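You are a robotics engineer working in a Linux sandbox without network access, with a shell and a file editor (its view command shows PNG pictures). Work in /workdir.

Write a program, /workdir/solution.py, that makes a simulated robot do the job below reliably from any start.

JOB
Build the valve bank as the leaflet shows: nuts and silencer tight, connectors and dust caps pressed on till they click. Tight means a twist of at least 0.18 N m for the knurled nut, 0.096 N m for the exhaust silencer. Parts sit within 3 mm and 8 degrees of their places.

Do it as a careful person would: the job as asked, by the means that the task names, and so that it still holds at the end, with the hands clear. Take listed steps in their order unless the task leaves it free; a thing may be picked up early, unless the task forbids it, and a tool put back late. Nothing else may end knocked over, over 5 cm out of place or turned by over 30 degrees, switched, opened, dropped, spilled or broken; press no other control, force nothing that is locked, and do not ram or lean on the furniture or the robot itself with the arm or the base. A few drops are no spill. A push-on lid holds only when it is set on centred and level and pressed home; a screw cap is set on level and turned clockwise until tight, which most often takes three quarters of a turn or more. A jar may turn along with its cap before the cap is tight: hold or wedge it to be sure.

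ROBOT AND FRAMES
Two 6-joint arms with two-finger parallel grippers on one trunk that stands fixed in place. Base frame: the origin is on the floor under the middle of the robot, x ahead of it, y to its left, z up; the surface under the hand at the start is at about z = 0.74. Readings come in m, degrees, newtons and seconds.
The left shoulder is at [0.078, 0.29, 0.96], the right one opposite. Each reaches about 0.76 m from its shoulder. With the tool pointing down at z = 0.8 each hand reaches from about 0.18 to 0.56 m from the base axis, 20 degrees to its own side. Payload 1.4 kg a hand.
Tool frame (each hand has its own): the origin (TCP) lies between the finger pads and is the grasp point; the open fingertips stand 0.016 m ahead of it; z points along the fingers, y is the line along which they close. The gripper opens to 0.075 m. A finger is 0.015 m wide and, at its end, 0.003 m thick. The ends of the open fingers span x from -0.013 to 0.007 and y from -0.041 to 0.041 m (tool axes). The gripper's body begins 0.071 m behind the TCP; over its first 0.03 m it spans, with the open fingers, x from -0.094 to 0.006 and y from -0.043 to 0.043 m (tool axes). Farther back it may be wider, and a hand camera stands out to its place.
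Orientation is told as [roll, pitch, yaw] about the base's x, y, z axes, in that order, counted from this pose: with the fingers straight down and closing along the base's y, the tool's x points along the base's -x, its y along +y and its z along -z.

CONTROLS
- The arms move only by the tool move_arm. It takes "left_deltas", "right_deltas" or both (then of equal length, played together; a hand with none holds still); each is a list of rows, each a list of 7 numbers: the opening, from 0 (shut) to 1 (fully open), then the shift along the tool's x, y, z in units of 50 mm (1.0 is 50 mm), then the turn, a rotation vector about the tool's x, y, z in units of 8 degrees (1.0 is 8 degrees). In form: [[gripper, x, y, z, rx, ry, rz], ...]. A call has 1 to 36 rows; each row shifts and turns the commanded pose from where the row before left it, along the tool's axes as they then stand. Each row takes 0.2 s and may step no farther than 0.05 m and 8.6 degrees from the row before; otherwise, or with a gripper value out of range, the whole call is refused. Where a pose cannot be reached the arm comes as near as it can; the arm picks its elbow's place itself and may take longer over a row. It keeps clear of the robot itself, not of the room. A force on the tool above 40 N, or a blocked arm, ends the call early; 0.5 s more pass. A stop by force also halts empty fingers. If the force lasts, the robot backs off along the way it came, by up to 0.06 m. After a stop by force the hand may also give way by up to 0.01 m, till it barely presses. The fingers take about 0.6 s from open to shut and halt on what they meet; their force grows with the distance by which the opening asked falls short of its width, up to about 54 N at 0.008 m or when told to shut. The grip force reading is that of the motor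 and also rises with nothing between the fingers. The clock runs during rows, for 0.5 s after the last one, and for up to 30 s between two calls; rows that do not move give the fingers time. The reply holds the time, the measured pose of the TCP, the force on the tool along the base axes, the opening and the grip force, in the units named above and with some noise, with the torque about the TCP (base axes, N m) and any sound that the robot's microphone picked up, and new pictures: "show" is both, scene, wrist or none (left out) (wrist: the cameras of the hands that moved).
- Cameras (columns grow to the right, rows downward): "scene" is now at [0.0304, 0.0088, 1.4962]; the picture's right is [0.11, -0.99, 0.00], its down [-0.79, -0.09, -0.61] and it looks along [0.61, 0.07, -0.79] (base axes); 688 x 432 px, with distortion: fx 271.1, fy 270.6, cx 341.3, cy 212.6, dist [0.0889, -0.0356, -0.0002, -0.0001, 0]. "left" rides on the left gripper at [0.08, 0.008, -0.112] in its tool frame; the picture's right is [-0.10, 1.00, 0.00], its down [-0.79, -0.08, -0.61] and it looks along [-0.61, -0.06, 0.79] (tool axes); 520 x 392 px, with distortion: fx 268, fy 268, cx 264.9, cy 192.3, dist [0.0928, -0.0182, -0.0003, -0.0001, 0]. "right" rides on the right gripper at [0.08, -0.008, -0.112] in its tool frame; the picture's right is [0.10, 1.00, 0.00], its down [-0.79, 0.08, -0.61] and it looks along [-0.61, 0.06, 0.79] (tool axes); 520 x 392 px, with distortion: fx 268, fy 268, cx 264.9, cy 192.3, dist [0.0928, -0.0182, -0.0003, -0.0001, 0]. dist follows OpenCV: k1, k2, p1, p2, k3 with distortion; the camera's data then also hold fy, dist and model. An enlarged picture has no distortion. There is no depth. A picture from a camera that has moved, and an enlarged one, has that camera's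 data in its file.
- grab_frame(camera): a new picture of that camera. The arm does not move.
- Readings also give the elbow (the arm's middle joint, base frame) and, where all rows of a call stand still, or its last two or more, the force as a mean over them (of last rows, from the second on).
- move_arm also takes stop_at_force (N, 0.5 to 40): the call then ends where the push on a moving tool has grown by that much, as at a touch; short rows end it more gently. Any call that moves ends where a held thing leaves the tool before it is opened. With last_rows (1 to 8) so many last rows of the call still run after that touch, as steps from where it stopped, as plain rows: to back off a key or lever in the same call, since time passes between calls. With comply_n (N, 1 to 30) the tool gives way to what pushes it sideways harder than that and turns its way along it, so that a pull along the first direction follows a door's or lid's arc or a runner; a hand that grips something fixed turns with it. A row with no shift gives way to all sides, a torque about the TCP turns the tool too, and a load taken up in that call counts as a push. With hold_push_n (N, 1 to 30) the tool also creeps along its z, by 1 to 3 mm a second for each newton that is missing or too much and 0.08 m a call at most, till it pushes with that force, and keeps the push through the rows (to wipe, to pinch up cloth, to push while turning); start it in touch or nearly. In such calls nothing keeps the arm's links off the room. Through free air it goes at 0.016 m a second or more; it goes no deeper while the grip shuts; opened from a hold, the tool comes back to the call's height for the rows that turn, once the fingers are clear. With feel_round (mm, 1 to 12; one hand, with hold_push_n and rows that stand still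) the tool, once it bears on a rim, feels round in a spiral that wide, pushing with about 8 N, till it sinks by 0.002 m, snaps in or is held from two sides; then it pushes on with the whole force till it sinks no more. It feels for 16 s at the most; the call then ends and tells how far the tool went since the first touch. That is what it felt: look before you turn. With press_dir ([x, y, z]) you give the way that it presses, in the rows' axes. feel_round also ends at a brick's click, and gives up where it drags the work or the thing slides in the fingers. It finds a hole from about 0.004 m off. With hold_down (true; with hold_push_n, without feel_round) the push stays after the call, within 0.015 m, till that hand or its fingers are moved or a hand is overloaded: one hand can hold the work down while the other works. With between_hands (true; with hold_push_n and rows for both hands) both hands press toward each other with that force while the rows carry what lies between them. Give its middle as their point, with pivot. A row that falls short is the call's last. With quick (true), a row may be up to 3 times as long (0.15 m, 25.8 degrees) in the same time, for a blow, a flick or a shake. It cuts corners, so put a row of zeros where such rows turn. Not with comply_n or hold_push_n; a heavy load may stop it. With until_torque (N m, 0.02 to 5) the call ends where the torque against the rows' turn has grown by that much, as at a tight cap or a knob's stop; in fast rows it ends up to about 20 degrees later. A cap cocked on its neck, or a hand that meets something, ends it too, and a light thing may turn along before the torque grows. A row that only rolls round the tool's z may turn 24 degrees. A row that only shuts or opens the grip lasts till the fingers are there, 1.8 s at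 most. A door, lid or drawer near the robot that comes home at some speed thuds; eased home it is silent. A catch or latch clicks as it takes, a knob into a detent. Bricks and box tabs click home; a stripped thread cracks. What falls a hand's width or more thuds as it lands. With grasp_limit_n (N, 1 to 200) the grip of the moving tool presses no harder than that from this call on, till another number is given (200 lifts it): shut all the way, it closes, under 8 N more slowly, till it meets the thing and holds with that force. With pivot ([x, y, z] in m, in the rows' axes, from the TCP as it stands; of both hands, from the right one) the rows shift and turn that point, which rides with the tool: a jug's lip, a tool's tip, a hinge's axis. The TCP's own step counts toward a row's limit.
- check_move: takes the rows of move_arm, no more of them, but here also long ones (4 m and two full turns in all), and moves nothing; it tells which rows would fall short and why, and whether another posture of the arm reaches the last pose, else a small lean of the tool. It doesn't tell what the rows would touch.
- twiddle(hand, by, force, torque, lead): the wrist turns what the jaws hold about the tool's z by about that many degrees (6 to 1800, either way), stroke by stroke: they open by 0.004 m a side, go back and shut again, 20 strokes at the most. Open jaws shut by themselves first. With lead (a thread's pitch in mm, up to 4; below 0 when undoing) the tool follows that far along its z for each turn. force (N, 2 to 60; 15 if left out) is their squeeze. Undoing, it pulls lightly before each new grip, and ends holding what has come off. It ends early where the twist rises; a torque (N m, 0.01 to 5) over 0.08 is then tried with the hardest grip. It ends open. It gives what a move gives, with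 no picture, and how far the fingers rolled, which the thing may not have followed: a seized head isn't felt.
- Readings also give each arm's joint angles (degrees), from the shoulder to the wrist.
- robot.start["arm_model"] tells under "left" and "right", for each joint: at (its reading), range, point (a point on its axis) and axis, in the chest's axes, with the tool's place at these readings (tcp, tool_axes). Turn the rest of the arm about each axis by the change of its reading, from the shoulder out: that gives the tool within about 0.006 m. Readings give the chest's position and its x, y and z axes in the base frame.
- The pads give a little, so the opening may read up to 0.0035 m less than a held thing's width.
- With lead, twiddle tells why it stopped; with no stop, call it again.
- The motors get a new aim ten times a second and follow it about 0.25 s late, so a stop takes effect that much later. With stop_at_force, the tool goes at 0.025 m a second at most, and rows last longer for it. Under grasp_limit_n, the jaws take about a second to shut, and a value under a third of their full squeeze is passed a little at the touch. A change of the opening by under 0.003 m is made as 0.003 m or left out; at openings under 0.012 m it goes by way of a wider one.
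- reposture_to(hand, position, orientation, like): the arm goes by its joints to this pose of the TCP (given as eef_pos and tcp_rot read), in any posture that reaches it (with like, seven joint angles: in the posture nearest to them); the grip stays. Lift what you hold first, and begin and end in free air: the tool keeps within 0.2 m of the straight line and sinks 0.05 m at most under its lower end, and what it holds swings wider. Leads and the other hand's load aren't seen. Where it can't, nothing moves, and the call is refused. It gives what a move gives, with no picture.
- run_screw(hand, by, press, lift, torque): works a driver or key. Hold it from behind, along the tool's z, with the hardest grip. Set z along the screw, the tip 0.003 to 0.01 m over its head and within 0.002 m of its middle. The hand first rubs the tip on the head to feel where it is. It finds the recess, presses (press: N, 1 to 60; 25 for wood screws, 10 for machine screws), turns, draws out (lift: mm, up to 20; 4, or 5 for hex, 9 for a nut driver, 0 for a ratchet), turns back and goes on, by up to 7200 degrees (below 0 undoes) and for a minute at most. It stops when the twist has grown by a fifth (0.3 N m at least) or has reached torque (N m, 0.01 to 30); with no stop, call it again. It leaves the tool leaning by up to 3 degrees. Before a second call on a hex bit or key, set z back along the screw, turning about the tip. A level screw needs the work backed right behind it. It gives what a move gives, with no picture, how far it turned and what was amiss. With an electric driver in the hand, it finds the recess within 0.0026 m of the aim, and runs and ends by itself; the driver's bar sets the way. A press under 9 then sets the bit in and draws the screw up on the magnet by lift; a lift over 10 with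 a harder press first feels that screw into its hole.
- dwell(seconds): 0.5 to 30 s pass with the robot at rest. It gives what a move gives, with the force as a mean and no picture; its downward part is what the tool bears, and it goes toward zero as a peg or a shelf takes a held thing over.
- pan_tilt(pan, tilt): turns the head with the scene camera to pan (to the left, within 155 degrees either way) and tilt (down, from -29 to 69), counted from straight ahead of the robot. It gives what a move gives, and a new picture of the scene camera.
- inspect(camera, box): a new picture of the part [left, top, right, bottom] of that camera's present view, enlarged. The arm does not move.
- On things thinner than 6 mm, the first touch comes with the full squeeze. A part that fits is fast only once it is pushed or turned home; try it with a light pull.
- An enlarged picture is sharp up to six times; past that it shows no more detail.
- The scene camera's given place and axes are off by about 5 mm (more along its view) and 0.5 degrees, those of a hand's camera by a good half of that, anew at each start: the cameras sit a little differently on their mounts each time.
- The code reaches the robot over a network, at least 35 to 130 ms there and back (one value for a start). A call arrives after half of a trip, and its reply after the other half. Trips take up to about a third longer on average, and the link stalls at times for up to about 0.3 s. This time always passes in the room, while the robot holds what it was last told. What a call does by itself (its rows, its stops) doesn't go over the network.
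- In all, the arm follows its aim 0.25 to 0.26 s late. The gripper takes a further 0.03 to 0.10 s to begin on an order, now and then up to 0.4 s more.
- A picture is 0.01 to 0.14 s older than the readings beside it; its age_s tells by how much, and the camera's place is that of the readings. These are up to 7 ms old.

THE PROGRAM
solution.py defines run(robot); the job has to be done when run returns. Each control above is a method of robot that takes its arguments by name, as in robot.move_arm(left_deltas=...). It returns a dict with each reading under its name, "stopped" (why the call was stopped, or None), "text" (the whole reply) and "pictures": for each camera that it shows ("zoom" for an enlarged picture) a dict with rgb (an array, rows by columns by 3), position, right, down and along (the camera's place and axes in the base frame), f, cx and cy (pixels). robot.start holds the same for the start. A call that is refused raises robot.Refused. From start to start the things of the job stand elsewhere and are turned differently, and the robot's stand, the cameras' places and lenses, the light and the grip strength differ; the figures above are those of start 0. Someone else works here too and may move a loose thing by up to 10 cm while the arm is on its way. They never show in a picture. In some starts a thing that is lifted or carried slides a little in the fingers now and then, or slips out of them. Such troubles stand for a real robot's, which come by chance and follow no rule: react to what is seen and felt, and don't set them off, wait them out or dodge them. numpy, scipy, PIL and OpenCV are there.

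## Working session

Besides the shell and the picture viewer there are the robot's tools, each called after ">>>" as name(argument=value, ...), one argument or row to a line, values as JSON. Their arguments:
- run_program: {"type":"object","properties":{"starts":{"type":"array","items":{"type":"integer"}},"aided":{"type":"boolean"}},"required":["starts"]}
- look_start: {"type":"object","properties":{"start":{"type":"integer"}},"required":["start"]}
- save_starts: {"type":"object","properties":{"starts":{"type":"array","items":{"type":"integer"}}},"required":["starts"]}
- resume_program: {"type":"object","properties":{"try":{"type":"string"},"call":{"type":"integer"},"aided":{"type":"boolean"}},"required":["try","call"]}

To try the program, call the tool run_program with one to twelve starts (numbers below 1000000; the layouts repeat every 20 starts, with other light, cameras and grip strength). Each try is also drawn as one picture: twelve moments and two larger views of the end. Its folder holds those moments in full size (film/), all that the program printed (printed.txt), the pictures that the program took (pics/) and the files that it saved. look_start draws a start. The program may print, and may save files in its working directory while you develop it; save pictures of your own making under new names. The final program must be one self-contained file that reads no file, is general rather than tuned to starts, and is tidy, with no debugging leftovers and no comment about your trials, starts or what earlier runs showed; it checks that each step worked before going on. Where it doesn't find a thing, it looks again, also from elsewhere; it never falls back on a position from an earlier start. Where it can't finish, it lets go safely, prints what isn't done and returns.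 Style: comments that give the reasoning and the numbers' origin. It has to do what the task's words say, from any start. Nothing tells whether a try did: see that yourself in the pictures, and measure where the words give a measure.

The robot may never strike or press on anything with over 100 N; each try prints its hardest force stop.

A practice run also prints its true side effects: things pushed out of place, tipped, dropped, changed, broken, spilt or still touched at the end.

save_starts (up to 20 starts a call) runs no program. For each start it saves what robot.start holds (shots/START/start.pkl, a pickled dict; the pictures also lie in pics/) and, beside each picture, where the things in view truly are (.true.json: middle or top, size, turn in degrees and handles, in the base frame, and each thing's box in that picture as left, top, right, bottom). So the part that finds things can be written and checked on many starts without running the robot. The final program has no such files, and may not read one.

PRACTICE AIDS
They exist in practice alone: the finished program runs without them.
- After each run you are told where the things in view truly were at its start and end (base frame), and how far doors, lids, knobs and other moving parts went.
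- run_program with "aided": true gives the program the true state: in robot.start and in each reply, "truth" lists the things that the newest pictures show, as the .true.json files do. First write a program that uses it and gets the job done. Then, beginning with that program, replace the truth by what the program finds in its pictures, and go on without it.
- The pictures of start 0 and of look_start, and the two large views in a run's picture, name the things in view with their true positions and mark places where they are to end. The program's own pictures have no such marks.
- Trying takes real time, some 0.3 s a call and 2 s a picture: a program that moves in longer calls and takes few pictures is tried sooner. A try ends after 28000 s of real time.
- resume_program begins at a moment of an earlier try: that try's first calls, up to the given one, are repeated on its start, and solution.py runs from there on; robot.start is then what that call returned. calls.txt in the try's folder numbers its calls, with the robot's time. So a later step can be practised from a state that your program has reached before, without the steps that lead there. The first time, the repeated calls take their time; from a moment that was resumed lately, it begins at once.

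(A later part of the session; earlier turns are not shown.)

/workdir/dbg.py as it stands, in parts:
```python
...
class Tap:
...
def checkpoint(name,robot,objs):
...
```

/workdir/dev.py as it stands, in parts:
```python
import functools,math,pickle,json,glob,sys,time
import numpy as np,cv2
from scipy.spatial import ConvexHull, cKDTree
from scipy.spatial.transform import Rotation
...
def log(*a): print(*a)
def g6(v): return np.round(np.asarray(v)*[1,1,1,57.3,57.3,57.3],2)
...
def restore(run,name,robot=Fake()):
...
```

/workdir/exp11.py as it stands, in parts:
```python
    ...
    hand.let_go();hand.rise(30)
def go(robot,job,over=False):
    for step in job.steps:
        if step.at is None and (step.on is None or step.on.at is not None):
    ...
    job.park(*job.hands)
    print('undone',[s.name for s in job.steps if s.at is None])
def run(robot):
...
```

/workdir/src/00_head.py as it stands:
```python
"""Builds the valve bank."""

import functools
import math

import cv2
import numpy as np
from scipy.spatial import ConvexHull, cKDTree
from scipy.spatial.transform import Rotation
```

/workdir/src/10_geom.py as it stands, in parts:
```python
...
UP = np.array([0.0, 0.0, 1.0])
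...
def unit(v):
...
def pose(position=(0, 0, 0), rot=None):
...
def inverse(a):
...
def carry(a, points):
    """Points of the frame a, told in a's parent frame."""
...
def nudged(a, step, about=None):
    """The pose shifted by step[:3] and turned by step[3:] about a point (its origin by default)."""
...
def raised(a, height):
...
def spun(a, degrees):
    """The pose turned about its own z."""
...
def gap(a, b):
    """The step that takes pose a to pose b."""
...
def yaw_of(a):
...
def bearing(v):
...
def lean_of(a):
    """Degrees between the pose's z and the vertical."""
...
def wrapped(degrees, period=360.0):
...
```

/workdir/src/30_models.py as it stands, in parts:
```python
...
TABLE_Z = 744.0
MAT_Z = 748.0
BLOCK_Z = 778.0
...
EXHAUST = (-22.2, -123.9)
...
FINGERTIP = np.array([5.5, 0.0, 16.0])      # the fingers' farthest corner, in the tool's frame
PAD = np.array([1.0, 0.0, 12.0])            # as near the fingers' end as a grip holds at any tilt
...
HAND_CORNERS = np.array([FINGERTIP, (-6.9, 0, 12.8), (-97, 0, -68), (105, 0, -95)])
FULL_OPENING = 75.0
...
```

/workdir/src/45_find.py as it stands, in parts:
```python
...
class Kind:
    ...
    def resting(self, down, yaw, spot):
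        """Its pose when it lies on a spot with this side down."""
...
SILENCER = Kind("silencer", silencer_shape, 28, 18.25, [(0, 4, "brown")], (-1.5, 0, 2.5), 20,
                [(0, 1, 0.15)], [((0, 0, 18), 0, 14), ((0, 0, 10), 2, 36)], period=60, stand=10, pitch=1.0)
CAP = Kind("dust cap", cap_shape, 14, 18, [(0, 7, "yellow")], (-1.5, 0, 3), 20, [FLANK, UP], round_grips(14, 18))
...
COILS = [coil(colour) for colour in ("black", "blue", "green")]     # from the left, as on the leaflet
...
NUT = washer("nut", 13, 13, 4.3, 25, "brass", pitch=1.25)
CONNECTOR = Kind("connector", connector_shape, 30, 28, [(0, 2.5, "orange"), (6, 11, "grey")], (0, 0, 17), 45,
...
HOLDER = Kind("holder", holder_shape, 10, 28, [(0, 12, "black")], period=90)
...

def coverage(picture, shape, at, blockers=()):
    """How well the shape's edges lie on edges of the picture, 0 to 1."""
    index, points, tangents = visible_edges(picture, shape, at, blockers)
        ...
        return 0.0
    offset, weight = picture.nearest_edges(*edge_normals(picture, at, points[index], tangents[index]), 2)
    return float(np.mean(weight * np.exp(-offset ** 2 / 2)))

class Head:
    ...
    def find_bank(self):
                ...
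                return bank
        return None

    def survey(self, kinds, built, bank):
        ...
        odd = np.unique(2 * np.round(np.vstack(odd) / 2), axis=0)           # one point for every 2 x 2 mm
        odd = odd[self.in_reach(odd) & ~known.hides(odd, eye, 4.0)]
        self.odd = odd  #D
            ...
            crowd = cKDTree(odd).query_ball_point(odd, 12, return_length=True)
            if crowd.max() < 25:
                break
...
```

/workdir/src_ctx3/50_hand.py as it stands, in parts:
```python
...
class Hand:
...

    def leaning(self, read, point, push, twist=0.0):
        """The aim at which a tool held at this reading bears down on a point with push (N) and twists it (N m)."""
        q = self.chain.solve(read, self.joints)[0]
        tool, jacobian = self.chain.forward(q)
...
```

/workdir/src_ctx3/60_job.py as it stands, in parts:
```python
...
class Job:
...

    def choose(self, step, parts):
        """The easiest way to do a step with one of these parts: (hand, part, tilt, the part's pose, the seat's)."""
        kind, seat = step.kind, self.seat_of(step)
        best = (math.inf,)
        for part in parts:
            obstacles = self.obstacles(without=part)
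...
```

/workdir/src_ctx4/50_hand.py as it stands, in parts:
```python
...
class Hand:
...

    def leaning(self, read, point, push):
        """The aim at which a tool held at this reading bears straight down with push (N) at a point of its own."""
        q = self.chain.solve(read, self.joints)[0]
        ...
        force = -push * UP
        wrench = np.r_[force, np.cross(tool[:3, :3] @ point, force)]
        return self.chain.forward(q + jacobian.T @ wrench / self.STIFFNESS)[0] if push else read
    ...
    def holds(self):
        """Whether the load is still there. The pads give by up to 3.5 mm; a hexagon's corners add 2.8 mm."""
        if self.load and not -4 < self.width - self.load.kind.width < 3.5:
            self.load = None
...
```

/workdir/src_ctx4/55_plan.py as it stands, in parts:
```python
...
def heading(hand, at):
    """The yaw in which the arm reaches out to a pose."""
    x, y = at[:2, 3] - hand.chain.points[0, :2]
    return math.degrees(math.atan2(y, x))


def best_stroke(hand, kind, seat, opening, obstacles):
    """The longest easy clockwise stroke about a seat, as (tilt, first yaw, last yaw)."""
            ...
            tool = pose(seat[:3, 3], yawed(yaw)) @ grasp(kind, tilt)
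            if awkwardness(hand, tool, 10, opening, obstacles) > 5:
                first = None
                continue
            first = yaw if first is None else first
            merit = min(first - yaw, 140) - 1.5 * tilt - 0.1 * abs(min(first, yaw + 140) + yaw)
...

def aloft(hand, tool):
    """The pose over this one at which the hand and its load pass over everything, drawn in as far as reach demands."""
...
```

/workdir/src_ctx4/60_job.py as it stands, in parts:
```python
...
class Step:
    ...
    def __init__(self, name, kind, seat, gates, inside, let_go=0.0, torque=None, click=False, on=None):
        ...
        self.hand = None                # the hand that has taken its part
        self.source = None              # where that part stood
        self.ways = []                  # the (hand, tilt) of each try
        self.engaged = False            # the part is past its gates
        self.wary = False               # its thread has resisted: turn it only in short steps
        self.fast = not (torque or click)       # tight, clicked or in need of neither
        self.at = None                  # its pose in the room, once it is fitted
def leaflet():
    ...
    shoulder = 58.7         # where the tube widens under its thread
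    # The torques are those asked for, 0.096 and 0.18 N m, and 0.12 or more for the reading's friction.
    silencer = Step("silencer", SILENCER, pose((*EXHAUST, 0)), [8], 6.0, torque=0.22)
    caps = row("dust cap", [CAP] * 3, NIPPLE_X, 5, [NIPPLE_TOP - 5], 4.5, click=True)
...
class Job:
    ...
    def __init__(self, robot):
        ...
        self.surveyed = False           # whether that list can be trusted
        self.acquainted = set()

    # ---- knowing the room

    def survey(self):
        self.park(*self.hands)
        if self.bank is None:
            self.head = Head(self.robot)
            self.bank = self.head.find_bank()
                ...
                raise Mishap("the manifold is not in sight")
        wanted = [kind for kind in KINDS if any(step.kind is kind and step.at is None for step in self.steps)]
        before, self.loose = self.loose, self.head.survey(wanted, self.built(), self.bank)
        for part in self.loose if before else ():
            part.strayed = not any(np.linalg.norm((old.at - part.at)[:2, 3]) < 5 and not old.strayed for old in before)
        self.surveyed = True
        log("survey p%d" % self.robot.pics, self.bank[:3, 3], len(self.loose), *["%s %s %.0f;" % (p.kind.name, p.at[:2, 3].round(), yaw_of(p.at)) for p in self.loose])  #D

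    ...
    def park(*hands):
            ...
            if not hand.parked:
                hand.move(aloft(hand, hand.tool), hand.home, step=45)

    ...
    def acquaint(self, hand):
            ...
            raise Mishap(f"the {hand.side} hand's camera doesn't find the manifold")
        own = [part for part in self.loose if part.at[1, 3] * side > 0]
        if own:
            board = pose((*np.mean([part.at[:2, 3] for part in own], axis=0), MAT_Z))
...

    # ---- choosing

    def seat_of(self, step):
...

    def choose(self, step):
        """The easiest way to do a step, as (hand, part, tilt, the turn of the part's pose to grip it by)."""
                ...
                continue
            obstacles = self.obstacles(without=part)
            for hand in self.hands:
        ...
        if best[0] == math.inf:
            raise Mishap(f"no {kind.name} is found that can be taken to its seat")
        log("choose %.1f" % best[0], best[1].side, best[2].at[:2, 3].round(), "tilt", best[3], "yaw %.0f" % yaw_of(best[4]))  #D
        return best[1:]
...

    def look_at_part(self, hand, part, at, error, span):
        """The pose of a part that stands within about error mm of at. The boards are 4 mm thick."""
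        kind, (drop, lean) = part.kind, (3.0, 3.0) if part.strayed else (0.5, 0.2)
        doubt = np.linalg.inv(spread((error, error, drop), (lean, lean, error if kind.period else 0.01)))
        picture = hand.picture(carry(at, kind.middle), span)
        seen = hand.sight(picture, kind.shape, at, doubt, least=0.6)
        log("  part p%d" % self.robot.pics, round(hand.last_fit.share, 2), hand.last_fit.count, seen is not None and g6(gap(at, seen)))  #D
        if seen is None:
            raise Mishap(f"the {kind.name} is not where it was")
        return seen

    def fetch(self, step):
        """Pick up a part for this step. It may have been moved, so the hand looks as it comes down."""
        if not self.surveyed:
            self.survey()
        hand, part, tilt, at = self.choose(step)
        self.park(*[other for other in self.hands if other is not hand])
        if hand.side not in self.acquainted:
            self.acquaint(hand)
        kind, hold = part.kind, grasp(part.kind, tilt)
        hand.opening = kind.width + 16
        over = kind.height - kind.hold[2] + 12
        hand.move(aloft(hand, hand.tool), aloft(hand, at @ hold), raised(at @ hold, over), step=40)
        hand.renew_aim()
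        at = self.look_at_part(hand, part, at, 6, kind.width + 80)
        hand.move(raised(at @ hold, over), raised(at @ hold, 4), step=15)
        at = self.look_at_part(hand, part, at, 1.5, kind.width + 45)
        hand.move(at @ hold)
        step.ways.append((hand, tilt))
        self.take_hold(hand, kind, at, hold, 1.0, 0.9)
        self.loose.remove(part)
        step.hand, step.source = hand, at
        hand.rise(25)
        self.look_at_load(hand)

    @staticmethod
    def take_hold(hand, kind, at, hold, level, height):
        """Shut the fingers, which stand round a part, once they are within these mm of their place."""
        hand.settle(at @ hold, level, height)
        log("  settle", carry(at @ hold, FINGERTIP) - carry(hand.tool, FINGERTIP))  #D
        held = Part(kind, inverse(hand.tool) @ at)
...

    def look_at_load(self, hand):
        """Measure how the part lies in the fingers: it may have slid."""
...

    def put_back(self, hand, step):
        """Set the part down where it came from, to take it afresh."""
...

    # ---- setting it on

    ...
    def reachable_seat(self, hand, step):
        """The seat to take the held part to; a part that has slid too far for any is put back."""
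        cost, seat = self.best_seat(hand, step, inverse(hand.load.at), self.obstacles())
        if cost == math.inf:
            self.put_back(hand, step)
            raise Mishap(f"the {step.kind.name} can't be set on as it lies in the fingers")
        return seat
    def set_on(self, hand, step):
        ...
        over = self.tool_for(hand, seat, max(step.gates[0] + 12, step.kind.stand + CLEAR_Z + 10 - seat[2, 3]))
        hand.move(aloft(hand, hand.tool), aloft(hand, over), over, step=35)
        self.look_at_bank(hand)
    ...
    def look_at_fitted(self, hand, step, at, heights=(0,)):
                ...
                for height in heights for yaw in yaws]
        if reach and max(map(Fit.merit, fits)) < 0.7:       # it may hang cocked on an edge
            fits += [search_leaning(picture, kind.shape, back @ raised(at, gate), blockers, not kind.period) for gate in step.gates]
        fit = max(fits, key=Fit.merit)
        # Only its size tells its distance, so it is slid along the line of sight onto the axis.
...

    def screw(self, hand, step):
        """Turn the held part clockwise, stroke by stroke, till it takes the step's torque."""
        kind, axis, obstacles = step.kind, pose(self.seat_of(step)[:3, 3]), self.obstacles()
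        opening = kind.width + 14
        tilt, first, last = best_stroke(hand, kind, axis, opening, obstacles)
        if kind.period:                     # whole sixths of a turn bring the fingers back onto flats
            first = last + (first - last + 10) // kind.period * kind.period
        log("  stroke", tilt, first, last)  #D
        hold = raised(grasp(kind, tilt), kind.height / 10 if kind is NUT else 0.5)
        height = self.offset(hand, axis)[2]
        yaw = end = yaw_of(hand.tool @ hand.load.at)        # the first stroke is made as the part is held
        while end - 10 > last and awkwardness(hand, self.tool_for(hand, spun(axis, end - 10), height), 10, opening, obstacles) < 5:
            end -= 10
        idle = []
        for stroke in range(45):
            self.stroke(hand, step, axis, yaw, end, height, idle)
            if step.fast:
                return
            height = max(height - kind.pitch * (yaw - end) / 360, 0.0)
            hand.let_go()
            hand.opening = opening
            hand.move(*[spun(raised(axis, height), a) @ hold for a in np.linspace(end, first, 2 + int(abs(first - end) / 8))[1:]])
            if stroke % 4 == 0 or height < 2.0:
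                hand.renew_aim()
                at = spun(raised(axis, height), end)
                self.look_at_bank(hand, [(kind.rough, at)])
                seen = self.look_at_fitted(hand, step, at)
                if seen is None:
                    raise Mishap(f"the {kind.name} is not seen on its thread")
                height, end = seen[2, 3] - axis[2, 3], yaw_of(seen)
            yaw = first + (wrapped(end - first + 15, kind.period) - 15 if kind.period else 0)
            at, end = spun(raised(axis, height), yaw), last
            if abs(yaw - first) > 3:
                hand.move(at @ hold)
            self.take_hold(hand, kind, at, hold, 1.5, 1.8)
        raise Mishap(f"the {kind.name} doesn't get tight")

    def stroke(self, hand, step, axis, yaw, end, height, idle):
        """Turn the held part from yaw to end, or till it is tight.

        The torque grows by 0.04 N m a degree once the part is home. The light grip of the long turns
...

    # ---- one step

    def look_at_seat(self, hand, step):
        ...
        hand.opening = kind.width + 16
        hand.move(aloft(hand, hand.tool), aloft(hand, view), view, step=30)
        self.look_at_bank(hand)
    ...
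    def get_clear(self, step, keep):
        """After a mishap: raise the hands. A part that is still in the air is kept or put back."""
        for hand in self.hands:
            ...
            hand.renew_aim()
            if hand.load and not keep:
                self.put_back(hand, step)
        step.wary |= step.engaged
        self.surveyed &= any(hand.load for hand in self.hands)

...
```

View /workdir/tmp/a.png

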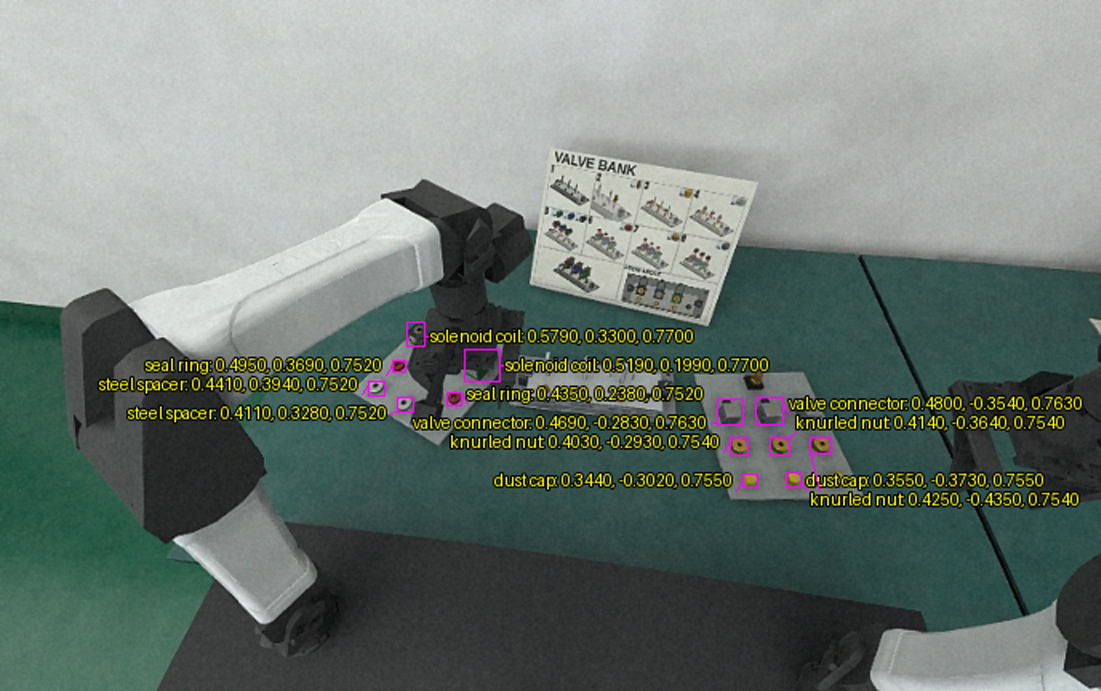

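```bash
cd /workdir; python3 - <<'E'
from sub import *
f='src/45_find.py'
sub(f,'~known.hides(odd, eye, 4.0)]','~known.hides(odd, eye, 5.0)]')
sub(f,'if crowd.max() < 25:','if crowd.max() < 35:            # half of what a dust cap covers')
s=open(f).read().rstrip()+'''


def identify(picture, kind, back, spot, blockers):
    """The fit of a part that lies, any way up, within some 25 mm of a spot. back leads from the room to the camera."""
    guesses = [back @ kind.resting(down, yaw, spot) for down in kind.rests
               for yaw in range(0, 360 if abs(down[2]) < 0.5 else kind.period or 1, 12)]
    guesses = [slide_onto(picture, kind.rough, at, 28, blockers, kind.middle) for at in guesses]
    guesses.sort(key=lambda at: -coverage(picture, kind.rough, at, blockers, 6))
    fits = []
    for at in guesses[:24]:
        trust = spread(5, (7, 7, 7 if kind.period else 0.01), at[:3, :3])
        fits.append(fit_shape([picture], kind.shape, at, at, trust, blockers, reaches=(12, 10, 8, 6, 4, 3, 2, 2)))
    identify.fits = fits  #D
    # A side with few edges fits many things, so it is the edges found that count, less those missed.
    return max(fits, key=lambda fit: fit.count * (fit.share - 0.45))
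'''
open(f,'w').write(s)
sub(f,'''def coverage(picture, shape, at, blockers=()):
    """How well the shape's edges lie on edges of the picture, 0 to 1."""''','''def coverage(picture, shape, at, blockers=(), reach=2):
    """How well the shape's edges lie on edges of the picture, to within reach px: 0 to 1."""''')
sub(f,'''tangents[index]), 2)
    return float(np.mean(weight * np.exp(-offset ** 2 / 2)))''','''tangents[index]), reach)
    return float(np.mean(weight * np.exp(-2 * (offset / reach) ** 2)))''')

f='src/50_hand.py'
sub(f,'''    def leaning(self, read, point, push):
        """The aim at which a tool held at this reading bears straight down with push (N) at a point of its own."""''','''    def leaning(self, read, point, push, twist=0.0):
        """The aim at which a tool held at this reading bears straight down with push (N) at a point of its own,
        and twists it clockwise (N m)."""''')
sub(f,'np.cross(tool[:3, :3] @ point, force)]','np.cross(tool[:3, :3] @ point, force) - 1000 * twist * UP]')
sub(f,'''        """Whether the load is still there. The pads give by up to 3.5 mm; a hexagon's corners add 2.8 mm."""
        if self.load and not -4 < self.width - self.load.kind.width < 3.5:''','''        """Whether the load is still there. The pads give by up to 3.5 mm."""
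        if self.load and self.width < self.load.width - 4:''')

f='src/55_plan.py'
sub(f,'''    x, y = at[:2, 3] - hand.chain.points[0, :2]
    return math.degrees(math.atan2(y, x))
''','''    return bearing(at[:3, 3] - hand.chain.points[0])
''')
sub(f,'''            if awkwardness(hand, tool, 10, opening, obstacles) > 5:
                first = None
                continue
''','''            if not easy_to_turn(hand, tool, opening, obstacles):
                first = None
                continue
''')
sub(f,'''def best_stroke(''','''def easy_to_turn(hand, tool, opening, obstacles):
    """With the elbow bent by less than 40 degrees, the hand wanders by millimetres as it turns."""
    return awkwardness(hand, tool, 10, opening, obstacles) < 5 and hand.chain.solve(hand.reading_for(tool), hand.chain.home)[0][2] > math.radians(40)


def best_stroke(''')
between(f,'def aloft(',None,'''def lowest(hand, tool):
    """The height of the lowest point of the hand and its load, at this pose of the tool."""
    points = np.vstack([HAND_CORNERS, carry(hand.load.at, hand.load.kind.rough.points)]) if hand.load else HAND_CORNERS
    return carry(tool, points)[:, 2].min()


def aloft(hand, tool):
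    """The pose over this one at which the hand and its load pass over everything, drawn in as far as reach demands."""
    out = raised(tool, max(0.0, CLEAR_Z + 22 - lowest(hand, tool)))     # a loaded arm hangs up to 10 mm low
    inward = unit((hand.chain.points[0] - out[:3, 3]) * (1, 1, 0))
    options = [nudged(out, np.r_[way * inward, 0, 0, 0]) for way in range(0, 100, 8)]
    return out if hand.slack(out) > 12 else max(options, key=lambda option: min(hand.slack(option), 12))


def flight(hand, target):
    """The poses up, across and down to a target; by way of an easy one where the wrist can't turn straight there."""
    a, b = aloft(hand, hand.tool), aloft(hand, target)
    if min(hand.slack(nudged(a, share * gap(a, b))) for share in (0.25, 0.5, 0.75)) > 3:
        return [a, b, target]
    middle = nudged(a, gap(a, b) / 2)
    return [a, aloft(hand, pose(middle[:3, 3], hand_rot(heading(hand, middle), 20))), b, target]


# ---------------------------------------------------------------- standing a toppled part up
# The hand tilts by some 45 degrees either way before its body or camera meets the bench, so one
# regrasp turns a part by a quarter. It is set down before the bank, where the arms reach best.

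def best_set_down(hand, load, obstacles):
    """The tool's pose that sets a load on the bench as near to standing as can be, as (cost, pose)."""
    side = np.sign(hand.chain.points[0, 1])
    spots = np.array([(x, y * side, TABLE_Z) for x, y in ((340, 60), (330, -10), (290, 140))])
    room = [np.linalg.norm((obstacles - spot)[:, :2], axis=1).min() for spot in spots]
    spot = spots[np.argmax(np.minimum(room, 70))]
    ahead = heading(hand, pose(spot))
    tilts = np.arange(-56, 57, 2)
    downward = np.c_[np.sin(np.radians(tilts)), 0 * tilts, np.cos(np.radians(tilts))]       # in the tool's frame
    points = carry(load.at, load.kind.rough.points)
    part_depth, hand_depth = (points @ downward.T).max(axis=0), (HAND_CORNERS @ downward.T).max(axis=0)
    options = []
    for down in load.kind.rests:
        # A lean of 20 degrees or a drop of 4.5 mm is as bad as a quarter turn left to do.
        lean = np.degrees(np.arccos(np.clip(downward @ load.at[:3, :3] @ down, -1, 1)))
        costs = 20 * (1 + down[2]) + lean ** 2 / 20 + np.maximum(hand_depth - part_depth, 0) ** 2
        k = costs.argmin()
        for yaw in range(-90, 91, 30):
            rot = hand_rot(ahead + yaw, tilts[k])
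            tool = pose(spot + max(part_depth[k], hand_depth[k]) * UP - (rot @ points.mean(axis=0)) * (1, 1, 0), rot)
            # The next grip comes from its top if it lies on its side, else from its front.
            axes = rot @ load.at[:3, :3]
            way_in = bearing(-axes[:, 2] if abs(down[2]) < 0.5 else axes[:, 0] if load.kind.period == 360 else rot[:, 2])
            options.append((costs[k] + 0.05 * abs(wrapped(way_in - ahead)), tool))
    best = (math.inf, None)
    for cost, tool in sorted(options, key=lambda option: option[0]):
        if cost < best[0]:
            best = min(best, (cost + awkwardness(hand, tool, 30, load.width + 11, obstacles), tool), key=lambda entry: entry[0])
    return best


def best_regrasp(hand, part, obstacles, tried):
    """The grip on a strayed part that lets it be set down nearest to standing, as (cost, hold, width).

    tried are the tool's axes in grips that have failed.
    """
    kind, best = part.kind, (math.inf, None, None)
    ground = carry(part.at, kind.rough.points)[:, 2].min()
    on_end = abs(part.at[2, 2]) > 0.8
    for at in variants(kind, part.at)[::1 if kind.period else 3] if on_end else [part.at]:
        for point, axis, width in kind.grips:
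            for side, tilt in itertools.product((90, -90), (46, 30, 15, 0, -20, -30, -40)) if abs(at[2, axis]) < 0.45 else ():
                rot = hand_rot(bearing(at[:3, axis]) + side, tilt)
                tool = pose(carry(at, point) - rot @ PAD, rot)
                dip = ground + 1 - carry(tool, HAND_CORNERS)[:, 2].min()
                if dip > 2.5:
                    continue
                tool = raised(tool, max(dip, 0))
                cost = awkwardness(hand, tool, 30, width + 10, obstacles) + 15 * sum(np.trace(rot.T @ old) > 2.9 for old in tried)
                if cost < best[0]:
                    load = Part(kind, inverse(tool) @ at)
                    load.width = width
                    cost += best_set_down(hand, load, obstacles)[0] + 0.03 * width
                    best = min(best, (cost, inverse(part.at) @ tool, width), key=lambda entry: entry[0])
    return best
''')
sub('src/00_head.py','import functools\n','import functools\nimport itertools\n')
sub('dev.py','import functools,','import functools,itertools,')

f='src/60_job.py'
sub(f,'''        self.source = None              # where that part stood
''','')
sub(f,'''        self.wary = False               # its thread has resisted: turn it only in short steps
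''','''        self.snug = False               # its thread has begun to resist
''')
sub(f,'''        self.acquainted = set()
''','''        self.acquainted = set()
        self.taken = []                 # the parts as they stood when they were picked up
        self.tried = []                 # the tool's axes in regrasps that have failed
        self.head_poses = itertools.cycle(Head.POSES)
''')
sub(f,'self.head = Head(self.robot)','self.head = Head(self.robot, *next(self.head_poses))')
sub(f,'''self.head.survey(wanted, self.built(), self.bank)
        for part in self.loose if before else ():
            part.strayed = not any(np.linalg.norm((old.at - part.at)[:2, 3]) < 5 and not old.strayed for old in before)
''','''self.head.survey(wanted + [HOLDER], self.built(), self.bank)
        for part in self.loose if self.acquainted else ():
            part.strayed = not any(np.linalg.norm((old.at - part.at)[:2, 3]) < 5 and not old.strayed for old in before)
''')
sub(f,'''len(self.loose), *["%s %s %.0f;" % (p.kind.name, p.at[:2, 3].round(), yaw_of(p.at)) for p in self.loose])''','''len(self.loose), *["%s %s %.0f;" % (p.kind.name, p.at[:2, 3].round(), yaw_of(p.at)) for p in self.loose if p.strayed or not before])''')
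sub(f,'hand.move(aloft(hand, hand.tool), hand.home, step=45)','hand.move(*flight(hand, hand.home), step=45)')
sub(f,'''        own = [part for part in self.loose if part.at[1, 3] * side > 0]
''','''        own = [part for part in self.loose if part.at[1, 3] * side > 0 and not part.strayed]
''')
sub(f,'''    # ---- choosing
''','''    def call_up(self, hand):
        """Clear the way for a hand that is to work."""
        self.park(*[other for other in self.hands if other is not hand])
        if hand.side not in self.acquainted:
            self.acquaint(hand)

    # ---- choosing
''')
between(f,'    def choose(self, step):','            obstacles = self.obstacles(without=part)','''    def choose(self, step, parts):
        """The easiest way to do a step, as (hand, part, tilt, the turn of the part's pose to grip it by), or None."""
        kind, best = step.kind, (math.inf,)
        for part in parts:
''')
sub(f,'''            raise Mishap(f"no {kind.name} is found that can be taken to its seat")
''','''            return None
''')
between(f,'    def look_at_part(','    def look_at_load(','''    def look_at_part(self, hand, part, at, error, span):
        """The pose of a part that is within about error mm of at. Unless it has strayed, it stands level on its board."""
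        kind, (drop, lean) = part.kind, (error, 3.0) if part.strayed else (0.5, 0.2)
        doubt = np.linalg.inv(spread((error, error, drop), (lean, lean, error if kind.period else 0.01), at[:3, :3]))
        picture = hand.picture(carry(at, kind.middle), span)
        near = [(other.kind.rough, other.at) for other in self.loose if other is not part and other.kind is not UNKNOWN]
        seen = hand.sight(picture, kind.shape, at, doubt, near if part.strayed else (), least=0.55)
        log("  part p%d" % self.robot.pics, round(hand.last_fit.share, 2), hand.last_fit.count, seen is not None and g6(gap(at, seen)))  #D
        if seen is None:
            raise Mishap(f"the {kind.name} is not where it was")
        return seen

    def pick_up(self, hand, part, at, hold, width, opening):
        """Take a part with the tool at hold in the frame at. It may have been moved, so the hand looks as it comes down."""
        kind = part.kind
        hand.opening = opening
        over = carry(at, kind.rough.points)[:, 2].max() + 12 - carry(at @ hold, FINGERTIP)[2]
        hand.move(*flight(hand, raised(at @ hold, over)), step=40)
        hand.renew_aim()
        at = self.look_at_part(hand, part, at, 6, kind.width + 80)
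        hand.move(raised(at @ hold, over), raised(at @ hold, 4), step=15)
        at = self.look_at_part(hand, part, at, 1.5, kind.width + 45)
        hand.move(at @ hold)
        self.take_hold(hand, kind, at, hold, 1.0, 0.9, width=width)
        self.loose.remove(part)
        self.taken.append(part)
        hand.rise(25)
        self.look_at_load(hand)

    def fetch(self, step):
        """Pick up a part for this step: one that stands in its place, as long as there is any."""
        if not self.surveyed:
            self.survey()
        kind = step.kind
        hand, part, tilt, at = (self.choose(step, [part for part in self.loose if part.kind is kind and not part.strayed])
                                or self.retrieve(step))
        self.call_up(hand)
        step.ways.append((hand, tilt))
        self.pick_up(hand, part, at, grasp(kind, tilt), kind.width, kind.width + 16)
        step.hand = hand

    @staticmethod
    def take_hold(hand, kind, at, hold, level, height, width=None, squeeze=None):
        """Shut the fingers, which stand round a part, once they are within these mm of their place."""
        hand.settle(at @ hold, level, height)
        log("  settle", carry(at @ hold, FINGERTIP) - carry(hand.tool, FINGERTIP))  #D
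        held = Part(kind, inverse(hand.tool) @ at)
        held.width = width or kind.width
        hand.grip(0, grasp_limit_n=squeeze or kind.squeeze)
        hand.load = held
        if not hand.holds():
            raise Mishap(f"the fingers have missed the {kind.name}")

''')
between(f,'    def put_back(','    # ---- setting it on','''    # ---- parts that have strayed

    def set_down(self, hand):
        """Set the load on the free bench, as near to standing as can be, and return it as a strayed part."""
        load = hand.load
        cost, tool = best_set_down(hand, load, self.obstacles())
        if tool is None:
            raise Mishap(f"there is no room to set the {load.kind.name} down")
        log("  set down %.1f lean %.0f" % (cost, lean_of(tool @ load.at)), tool[:3, 3], tool[:3, 2])  #D
        hand.move(*flight(hand, raised(tool, 30)), step=30)
        self.look_at_bank(hand)
        hand.move(raised(tool, 6), step=10)
        hand.settle(raised(tool, 2), 2.0, 1.0, 4)
        hand.settle(raised(tool, -1), 2.0, 0.5, 3)
        log("  touch", gap(tool, hand.tool)[:3], hand.force)  #D
        part = Part(load.kind, hand.tool @ load.at, strayed=True)
        hand.let_go()
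        hand.rise(load.kind.height + 15)
        self.loose.append(part)
        return part

    def examine(self, hand, kind, suspect):
        """Look with a hand's camera, from up to three sides, for a part of this kind where the suspect is.

        If it is found, it takes the suspect's place among the loose parts.
        """
        points = carry(suspect.at, suspect.kind.rough.points)
        spot = np.r_[points.mean(axis=0)[:2], BLOCK_Z if points[:, 2].min() > BLOCK_Z - 10 else MAT_Z - 2]
        others = [part for part in self.loose if part is not suspect
                  and not (part.kind is UNKNOWN and np.linalg.norm(part.at[:3, 3] - spot) < 2 * kind.width)]
        obstacles = self.obstacles()
        hand.opening = FULL_OPENING
        for yaw in heading(hand, suspect.at) + np.array([0, 50, -50]):
            views = [pose(spot + 75 * UP, hand_rot(yaw, tilt)) for tilt in range(5, 50, 10)]
            views = [view for view in views if awkwardness(hand, view, 10, FULL_OPENING, obstacles) < 8]
            if not views:
                continue
            hand.move(*flight(hand, views[0]), step=40)
            picture = hand.picture(spot + kind.height / 3 * UP, 2 * kind.height + 70)
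            back = inverse(hand.camera)
            blockers = [(part.kind.rough, back @ part.at, 0.5) for part in others if np.linalg.norm(part.at[:3, 3] - spot) < 110]
            fit = identify(picture, kind, back, spot, hand.blockers() + [(self.built(), back @ self.bank, -1.0)] + blockers)
            seen = hand.camera @ fit.at
            log("  examine p%d" % self.robot.pics, kind.name, spot, round(fit.share, 2), fit.count, seen[:3, 3], "up", seen[2, :3], "yaw %.0f" % yaw_of(seen))  #D
            checkpoint("ex%d" % self.robot.pics, self.robot, (self, hand, kind, spot, others))  #D
            if fit.merit() > 0.62:
                self.loose = others + [Part(kind, seen, strayed=True)]
                return self.loose[-1]
        return None

    def retrieve(self, step):
        """Find a part that has been dropped or moved, and regrasp it till it can be fetched. Returns as choose does."""
        kind = step.kind
        sources = [part for part in reversed(self.taken) if part.kind is kind][:2]
        suspects = [part for part in self.loose if part.kind in (kind, UNKNOWN)]
        suspects.sort(key=lambda part: (part.kind is UNKNOWN, min([np.linalg.norm((part.at - old.at)[:3, 3]) for old in sources] + [999])))
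        for suspect in suspects[:4] + sources:      # what the head can't see lies, most likely, where it was lifted
            hand = self.hands[0 if suspect.at[1, 3] > 0 else 1]
            self.call_up(hand)
            part = self.examine(hand, kind, suspect)
            if part:
                break
        else:
            raise Mishap(f"no {kind.name} is found")
        for _ in range(6):
            way = lean_of(part.at) < 12 and self.choose(step, [part])
            if way:
                return way
            cost, hold, width = best_regrasp(hand, part, self.obstacles(without=part), self.tried)
            if hold is None:
                raise Mishap(f"the {kind.name} can't be gripped where it lies")
            log("  regrasp %.1f w %.0f" % (cost, width), "fingers", (part.at @ hold)[:3, 2])  #D
            self.tried.append((part.at @ hold)[:3, :3])
            self.pick_up(hand, part, part.at, hold, width, width + 10)
            self.tried.pop()
            part = self.examine(hand, kind, self.set_down(hand))
            if not part:
                raise Mishap(f"the {kind.name} has rolled away")
        raise Mishap(f"the {kind.name} won't stand up")

''')
sub(f,'a part that has slid too far for any is put back.','a part that has slid too far for any is set down.')
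sub(f,'''            self.put_back(hand, step)
            raise Mishap''','''            step.hand = None
            self.set_down(hand)
            raise Mishap''')
sub(f,'hand.move(aloft(hand, hand.tool), aloft(hand, over), over, step=35)','hand.move(*flight(hand, over), step=35)')
sub(f,'hand.move(aloft(hand, hand.tool), aloft(hand, view), view, step=30)','hand.move(*flight(hand, view), step=30)')
sub(f,'''        if reach and max(map(Fit.merit, fits)) < 0.7:       # it may hang cocked on an edge
            fits += [search_leaning(picture, kind.shape, back @ raised(at, gate), blockers, not kind.period) for gate in step.gates]
''','''        if reach and max(map(Fit.merit, fits)) < 0.7:       # it may hang cocked on an edge; so free a fit has to be a good one
            leaning = [search_leaning(picture, kind.shape, back @ raised(at, gate), blockers, not kind.period) for gate in step.gates]
            fits += [fit for fit in leaning if fit.share > 0.68]
''')
between(f,'    def screw(self','    # ---- one step','''    def screw(self, hand, step):
        """Turn the held part clockwise, stroke by stroke, till it takes the step's torque."""
        kind, axis, obstacles = step.kind, pose(self.seat_of(step)[:3, 3]), self.obstacles()
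        opening = kind.width + 14
        tilt, first, last = best_stroke(hand, kind, axis, opening, obstacles)
        if kind.period:                     # whole sixths of a turn bring the fingers back onto flats
            first = last + (first - last + 10) // kind.period * kind.period
        log("  stroke", tilt, first, last)  #D
        hold = raised(grasp(kind, tilt), kind.height / 10 if kind is NUT else 0.5)
        height = self.offset(hand, axis)[2]
        yaw = end = yaw_of(hand.tool @ hand.load.at)        # the first stroke is made as the part is held
        while end - 10 > last and easy_to_turn(hand, self.tool_for(hand, spun(axis, end - 10), height), opening, obstacles):
            end -= 10
        idle, firm = [], False
        for stroke in range(45):
            end = self.stroke(hand, step, axis, yaw, yaw if step.snug and not firm else end, height, idle, firm)
            if step.fast:
                return
            height = max(height - kind.pitch * (yaw - end) / 360, 0.0)
            hand.let_go()
            hand.opening = opening
            firm = step.snug
            yaw = first - 30 * firm         # the last degrees are given from mid-stroke, where the wrist is surest
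            hand.move(*[spun(raised(axis, height), a) @ hold for a in np.linspace(end, yaw, 2 + int(abs(yaw - end) / 8))[1:]])
            if stroke % 4 == 0 or height < 2.5 or firm:
                hand.renew_aim()
                at = spun(raised(axis, height), end)
                self.look_at_bank(hand, [(kind.rough, at)])
                seen = self.look_at_fitted(hand, step, at)
                if seen is None:
                    raise Mishap(f"the {kind.name} is not seen on its thread")
                height, end = seen[2, 3] - axis[2, 3], yaw_of(seen)
            shift = wrapped(end - yaw + 15, kind.period) - 15 if kind.period else 0
            yaw += shift
            at, end = spun(raised(axis, height), yaw), last
            if abs(shift) > 3:
                hand.move(at @ hold)
            self.take_hold(hand, kind, at, hold, *((1.0, 1.0) if firm else (1.5, 1.8)), squeeze=50 if firm else None)
        raise Mishap(f"the {kind.name} doesn't get tight")

    def stroke(self, hand, step, axis, yaw, end, height, idle, firm):
        """Turn the held part from yaw toward end, and return the yaw that is reached.

        The torque grows by 0.04 N m a degree once the part is home. The light grip of the long turns
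        slips at about the torque that is wanted, and wanders off the part as it does. So such a stroke
        ends where the part is snug, and the rest is given with a new, firm grip, in small steps.
        """
        start, twist = yaw, 0.0
        while yaw > end + 1 and not step.fast and step.snug == firm:
            near = height < 1.2 + (step.kind is SILENCER)       # from this side the silencer looks 1 mm high
            way = min(yaw - end, 2.5 if firm and twist > 0.1 else 5 if firm else 15 if near else 180)
            z = self.offset(hand, axis)[2]
            aims = [hand.reading_for(self.tool_for(hand, spun(axis, a), z)) for a in np.linspace(yaw, yaw - way, 1 + math.ceil(way / 7.8))[1:]]
            aims = [hand.leaning(aim, hand.load.at[:3, 3], 2.0, twist if twist > 0.1 else 0) for aim in aims]
            hand.send(hand.between(hand.aim, aims[0], 10) + aims[1:] + aims[-1:])
            yaw -= way
            # The joints' own friction shows in the torque; it is what the free turns took.
            if height > 2.5 and not firm:
                idle.append(hand.twist(axis[:3, 3]))
            twist = hand.twist(axis[:3, 3]) - (np.median(idle) if idle else 0.08)
            log("     %.0f" % yaw, self.offset(hand, axis), "raw %.2f twist %.2f" % (hand.twist(axis[:3, 3]), twist), hand.force, "w %.1f" % hand.width, firm)  #D
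            step.snug = twist > 0.13 or firm and start - yaw < 50
            step.fast = firm and twist > step.torque
        return yaw

''')
sub(f,'''            if hand.load and not keep:
                self.put_back(hand, step)
        step.wary |= step.engaged
        self.surveyed &= any(hand.load for hand in self.hands)''','''            if hand.load and not (keep and hand is step.hand):
                step.hand = None
                self.set_down(hand)
        step.snug |= step.engaged
        self.surveyed &= any(hand.load for hand in self.hands)''')
sub(f,'is kept or put back.','is kept or set down.')
sub(f,'''    # The torques are those asked for, 0.096 and 0.18 N m, and 0.12 or more for the reading's friction.
    silencer = Step("silencer", SILENCER, pose((*EXHAUST, 0)), [8], 6.0, torque=0.22)''','''    # The torques are those asked for, 0.096 and 0.18 N m, and 0.16 for the reading's friction.
    silencer = Step("silencer", SILENCER, pose((*EXHAUST, 0)), [8], 6.0, torque=0.26)''')
E
cat > t44.py <<'E'
from dev import *
# planner on synthetic toppled parts
job=restore('022_start105','mishap32');job.loose=[p for p in job.loose]
for p in job.loose: p.width=p.kind.width
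rng=np.random.default_rng(0)
for kind,spot in ((SILENCER,(660,-372,748)),(CAP,(400,-330,748)),(COILS[0],(600,330,748)),(CONNECTOR,(620,-290,748)),(NUT,(400,-330,748))):
    hand=job.hands[0 if spot[1]>0 else 1]
    for down in kind.rests[1:]:
        for yaw in (10,100,190,280):
            part=Part(kind,kind.resting(down,yaw,np.array(spot,float)),True);seq=[];t0=time.time()
            obst=job.obstacles();obst=obst[np.linalg.norm((obst-spot)[:,:2],axis=1)>50]
            for k in range(6):
                if lean_of(part.at)<12 and (kind.period!=360 or abs(wrapped(yaw_of(part.at)-heading(hand,part.at)))<95): break
                c,hold,w=best_regrasp(hand,part,obst,[])
                if hold is None: seq.append('STUCK');break
                load=Part(kind,inverse(hold));load.width=w;c2,tool=best_set_down(hand,load,obst);at=tool@load.at
                d=max(kind.rests,key=lambda d:-(at[:3,:3]@d)[2]);v=at[:3,:3]@d;lean=np.degrees(np.arccos(-v[2]))
                tl=lambda t:np.degrees(np.arctan2(-t[2,0],-t[2,2]))
                seq.append('w%d %.0f>%.0f lean%.0f c%.0f'%(w,tl(part.at@hold),tl(tool),lean,c))
                at=nudged(at,np.r_[0,0,0,np.cross(v,-UP)/max(np.sin(np.radians(lean)),1e-6)*np.radians(lean)])
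                at=raised(at,744-carry(at,kind.rough.points)[:,2].min());part=Part(kind,at,True)
            print(kind.name,down.round(1),yaw,' | '.join(seq),'%.0fs'%(time.time()-t0),flush=True)
E
timeout 570 python3 t44.py
```

```text
silencer [0.  1.  0.1] 10 w36 30>30 lean0 c25 | w14 46>-50 lean3 c5 1s
silencer [0.  1.  0.1] 100 w14 46>-50 lean3 c5 1s
silencer [0.  1.  0.1] 190 w36 30>30 lean0 c26 | w14 46>-50 lean3 c5 1s
silencer [0.  1.  0.1] 280 w14 30>30 lean0 c28 | w14 -40>56 lean3 c1 1s
dust cap [0. 1. 0.] 10 w18 -40>48 lean2 c1 1s
dust cap [0. 1. 0.] 100 w18 46>-42 lean2 c5 1s
dust cap [0. 1. 0.] 190 w18 -40>48 lean2 c1 1s
dust cap [0. 1. 0.] 280 w18 -30>48 lean12 c19 1s
dust cap [0. 0. 1.] 10 w18 46>46 lean0 c25 | w18 46>46 lean0 c25 | w18 46>46 lean0 c25 | w18 46>-42 lean2 c25 | w14 -0>-0 lean0 c20 | w18 46>-42 lean2 c5 14s
dust cap [0. 0. 1.] 100 w18 46>46 lean0 c25 | w18 46>46 lean0 c25 | w18 46>46 lean0 c25 | w18 46>46 lean0 c25 | w18 46>46 lean0 c25 | w18 46>46 lean0 c25 20s
dust cap [0. 0. 1.] 190 w18 46>46 lean0 c25 | w18 46>46 lean0 c25 | w18 46>46 lean0 c25 | w18 46>46 lean0 c25 | w18 46>46 lean0 c25 | w18 46>46 lean0 c25 20s
dust cap [0. 0. 1.] 280 w18 46>46 lean0 c25 | w18 46>46 lean0 c25 | w18 46>46 lean0 c25 | w18 46>46 lean0 c25 | w18 46>46 lean0 c25 | w18 46>46 lean0 c25 20s
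black coil [0. 1. 0.] 10 w42 15>14 lean1 c21 | w68 46>-44 lean0 c2 1s
black coil [0. 1. 0.] 100 w68 30>-48 lean12 c9 1s
black coil [0. 1. 0.] 190 w42 30>30 lean0 c23 | w68 46>-44 lean0 c2 1s
black coil [0. 1. 0.] 280 w68 15>14 lean1 c27 | w68 -40>50 lean0 c4 1s
black coil [ 0. -1.  0.] 10 w42 46>-44 lean0 c21 | w36 46>-44 lean0 c6 1s
black coil [ 0. -1.  0.] 100 w68 15>14 lean1 c27 | w68 -40>50 lean0 c4 1s
black coil [ 0. -1.  0.] 190 w42 30>30 lean0 c23 | w68 46>-44 lean0 c11 | w68 -20>-20 lean0 c2 2s
black coil [ 0. -1.  0.] 280 w68 30>-48 lean12 c18 | w68 0>-0 lean0 c2 1s
black coil [1. 0. 0.] 10 w36 30>30 lean0 c27 | w36 -30>54 lean6 c4 2s
black coil [1. 0. 0.] 100 w42 30>30 lean0 c23 | w36 46>-44 lean0 c6 1s
black coil [1. 0. 0.] 190 w36 46>-44 lean0 c6 1s
black coil [1. 0. 0.] 280 w42 46>-44 lean0 c21 | w68 46>-44 lean0 c2 1s
black coil [-1.  0.  0.] 10 w36 46>-44 lean0 c6 1s
black coil [-1.  0.  0.] 100 w42 46>-44 lean0 c21 | w68 46>-44 lean0 c11 | w68 -0>-0 lean0 c2 2s
black coil [-1.  0.  0.] 190 w36 15>14 lean1 c26 | w36 -40>50 lean0 c7 | w68 -0>-0 lean0 c2 2s
black coil [-1.  0.  0.] 280 w42 46>46 lean0 c23 | w36 46>-44 lean0 c6 1s
black coil [0. 0. 1.] 10 w36 46>-44 lean0 c26 | w36 -40>50 lean0 c1 2s
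black coil [0. 0. 1.] 100 w68 30>-48 lean12 c34 | w68 30>-48 lean12 c11 1s
black coil [0. 0. 1.] 190 w36 46>-44 lean0 c27 | w36 -30>54 lean6 c9 | w68 0>-0 lean0 c2 2s
black coil [0. 0. 1.] 280 w68 30>-48 lean12 c34 | w68 -20>54 lean16 c16 2s
connector [0. 1. 0.] 10 w30 46>-44 lean0 c21 | w28 46>-44 lean0 c5 1s
connector [0. 1. 0.] 100 w40 46>-44 lean0 c10 | w40 -20>-20 lean0 c1 2s
connector [0. 1. 0.] 190 w30 30>30 lean0 c22 | w40 46>-44 lean0 c10 | w40 0>-0 lean0 c1 2s
connector [0. 1. 0.] 280 w40 30>30 lean0 c26 | w40 -40>50 lean0 c3 1s
connector [ 0. -1.  0.] 10 w30 30>30 lean0 c22 | w40 46>-44 lean0 c1 1s
connector [ 0. -1.  0.] 100 w40 30>30 lean0 c27 | w40 -40>50 lean0 c3 1s
connector [ 0. -1.  0.] 190 w30 46>-44 lean0 c21 | w28 46>-44 lean0 c5 1s
connector [ 0. -1.  0.] 280 w40 46>-44 lean0 c1 1s
connector [1. 0. 0.] 10 w28 30>30 lean0 c26 | w28 -40>50 lean0 c1 1s
connector [1. 0. 0.] 100 w30 46>-44 lean0 c21 | w40 46>-44 lean0 c1 1s
connector [1. 0. 0.] 190 w28 46>-44 lean0 c5 1s
connector [1. 0. 0.] 280 w30 46>46 lean0 c22 | w28 46>-44 lean0 c5 1s
connector [-1.  0.  0.] 10 w28 46>-44 lean0 c5 1s
connector [-1.  0.  0.] 100 w30 30>30 lean0 c22 | w28 46>-44 lean0 c5 1s
connector [-1.  0.  0.] 190 w28 30>30 lean0 c26 | w28 -40>50 lean0 c7 | w40 -20>-20 lean0 c1 2s
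connector [-1.  0.  0.] 280 w30 46>-44 lean0 c21 | w40 46>-44 lean0 c10 | w40 0>-0 lean0 c1 2s
connector [0. 0. 1.] 10 w28 46>-44 lean0 c25 | w28 -30>52 lean8 c4 2s
connector [0. 0. 1.] 100 w40 46>-44 lean0 c26 | w40 -20>54 lean16 c17 2s
connector [0. 0. 1.] 190 w28 46>-44 lean0 c25 | w28 30>-46 lean14 c16 2s
connector [0. 0. 1.] 280 w40 46>-44 lean0 c26 | w40 30>-48 lean12 c9 2s
nut [0. 1. 0.] 10 w26 -40>48 lean2 c1 1s
nut [0. 1. 0.] 100 w26 46>-42 lean2 c5 1s
nut [0. 1. 0.] 190 w26 -40>48 lean2 c1 1s
nut [0. 1. 0.] 280 w13 -20>-20 lean0 c20 | w26 46>-42 lean2 c5 1s
```

```bash
cd /workdir; python3 - <<'E'
from sub import *
f='src/55_plan.py'
sub(f,'''as (cost, hold, width).

    tried are the tool's axes in grips that have failed.
    """
    kind, best = part.kind, (math.inf, None, None)''','''as (cost, the turn of the
    part's pose to grip it by, the tool's pose in it, width). tried are the tool's axes in grips that have failed.
    """
    kind, best = part.kind, (math.inf, None, None, None)''')
sub(f,'''[0] + 0.03 * width
                    best = min(best, (cost, inverse(part.at) @ tool, width), key''','''[0] + 0.03 * width + 0.02 * abs(tilt - 20)
                    best = min(best, (cost, at, inverse(at) @ tool, width), key''')
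f='src/60_job.py'
sub(f,'cost, hold, width = best_regrasp','cost, at, hold, width = best_regrasp')
sub(f,'''"fingers", (part.at @ hold)[:3, 2])  #D
            self.tried.append((part.at @ hold)[:3, :3])
            self.pick_up(hand, part, part.at, hold, width, width + 10)''','''"fingers", (at @ hold)[:3, 2])  #D
            self.tried.append((at @ hold)[:3, :3])
            self.pick_up(hand, part, at, hold, width, width + 10)''')
sub('t44.py','c,hold,w=best_regrasp(hand,part,obst,[])','c,part.at,hold,w=best_regrasp(hand,part,obst,[])')
sub('t44.py',"((SILENCER,(660,-372,748)),(CAP,(400,-330,748)),(COILS[0],(600,330,748)),(CONNECTOR,(620,-290,748)),(NUT,(400,-330,748)))","((CAP,(400,-330,748)),)")
E
timeout 300 python3 t44.py
cat > exp12.py <<'E'
# ---- practice: let parts fall on purpose, to exercise the recovery
import zlib
def practice_drops(job,names,height=(35,110)):
    rng=np.random.default_rng(zlib.crc32(np.round(job.robot.start['left_eef_pos'],4).tobytes()))
    todo=set(names);fetch=Job.fetch
    def dropping(self,step):
        fetch(self,step)
        if step.name in todo:
            todo.discard(step.name);hand=step.hand;tool=hand.tool
            base=tool[:3,3]+np.r_[rng.uniform(-30,5),rng.uniform(-25,25),rng.uniform(*height)]
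            for _ in range(200):
                t=pose(base,hand_rot(heading(hand,tool)+rng.uniform(-95,95),rng.uniform(-45,75)))
                turned=lean_of(t@hand.load.at)
                t=raised(t,max(0,MAT_Z+58-lowest(hand,t)))
                if hand.slack(t)>10 and turned>35 and min(hand.slack(nudged(t,s*gap(t,raised(tool,50)))) for s in(.25,.5,.75))>4: break
            hand.move(raised(tool,50),t);log('PRACTICE DROP',step.name,'lean %.0f'%turned,t[:3,3])
            hand.opening=FULL_OPENING;hand.send([hand.aim]*5);hand.opening=0;hand.send([hand.aim]*5)
            raise Mishap('practice drop')
    Job.fetch=dropping
def run(robot):
    robot=Tap(robot);job=Job(robot)
    job.steps=job.steps[:4]
    practice_drops(job,[s.name for s in job.steps])
    go(robot,job)
E
sed -i 's/wanted = \[kind for kind in KINDS if any(step.kind is kind and step.at is None for step in self.steps)\]/wanted = [kind for kind in KINDS if sum(step.kind is kind and step.at is not None for step in self.steps) < (3 if kind not in (SILENCER, *COILS) else 1)]/' /dev/null
python3 - <<'E'
from sub import *
sub('exp12.py','''    job.steps=job.steps[:4]
    practice_drops(job,[s.name for s in job.steps])
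    go(robot,job)''','''    practice_drops(job,[s.name for s in job.steps])
    go(robot,job,upto=4)''')
sub('exp11.py','''def go(robot,job,over=False):
    for step in job.steps:''','''def go(robot,job,over=False,upto=None):
    for step in job.steps[:upto]:''')
sub('exp11.py',"[s.name for s in job.steps if s.at is None]","[s.name for s in job.steps[:upto] if s.at is None]")
E
python3 build.py dbg.py exp11.py exp12.py
```

```text
dust cap [0. 1. 0.] 10 w18 -40>48 lean2 c2 1s
dust cap [0. 1. 0.] 100 w18 46>-42 lean2 c6 1s
dust cap [0. 1. 0.] 190 w18 -40>48 lean2 c2 1s
dust cap [0. 1. 0.] 280 w18 -30>48 lean12 c20 1s
dust cap [0. 0. 1.] 10 w18 46>-42 lean2 c26 | w18 15>14 lean1 c21 | w18 46>-42 lean2 c6 5s
dust cap [0. 0. 1.] 100 w18 46>-42 lean2 c26 | w18 15>14 lean1 c21 | w18 46>-42 lean2 c6 5s
dust cap [0. 0. 1.] 190 w18 46>-42 lean2 c26 | w18 15>14 lean1 c21 | w18 46>-42 lean2 c6 5s
dust cap [0. 0. 1.] 280 w18 46>-42 lean2 c26 | w18 15>14 lean1 c21 | w18 46>-42 lean2 c6 5ssed: couldn't edit /dev/null: not a regular file
```

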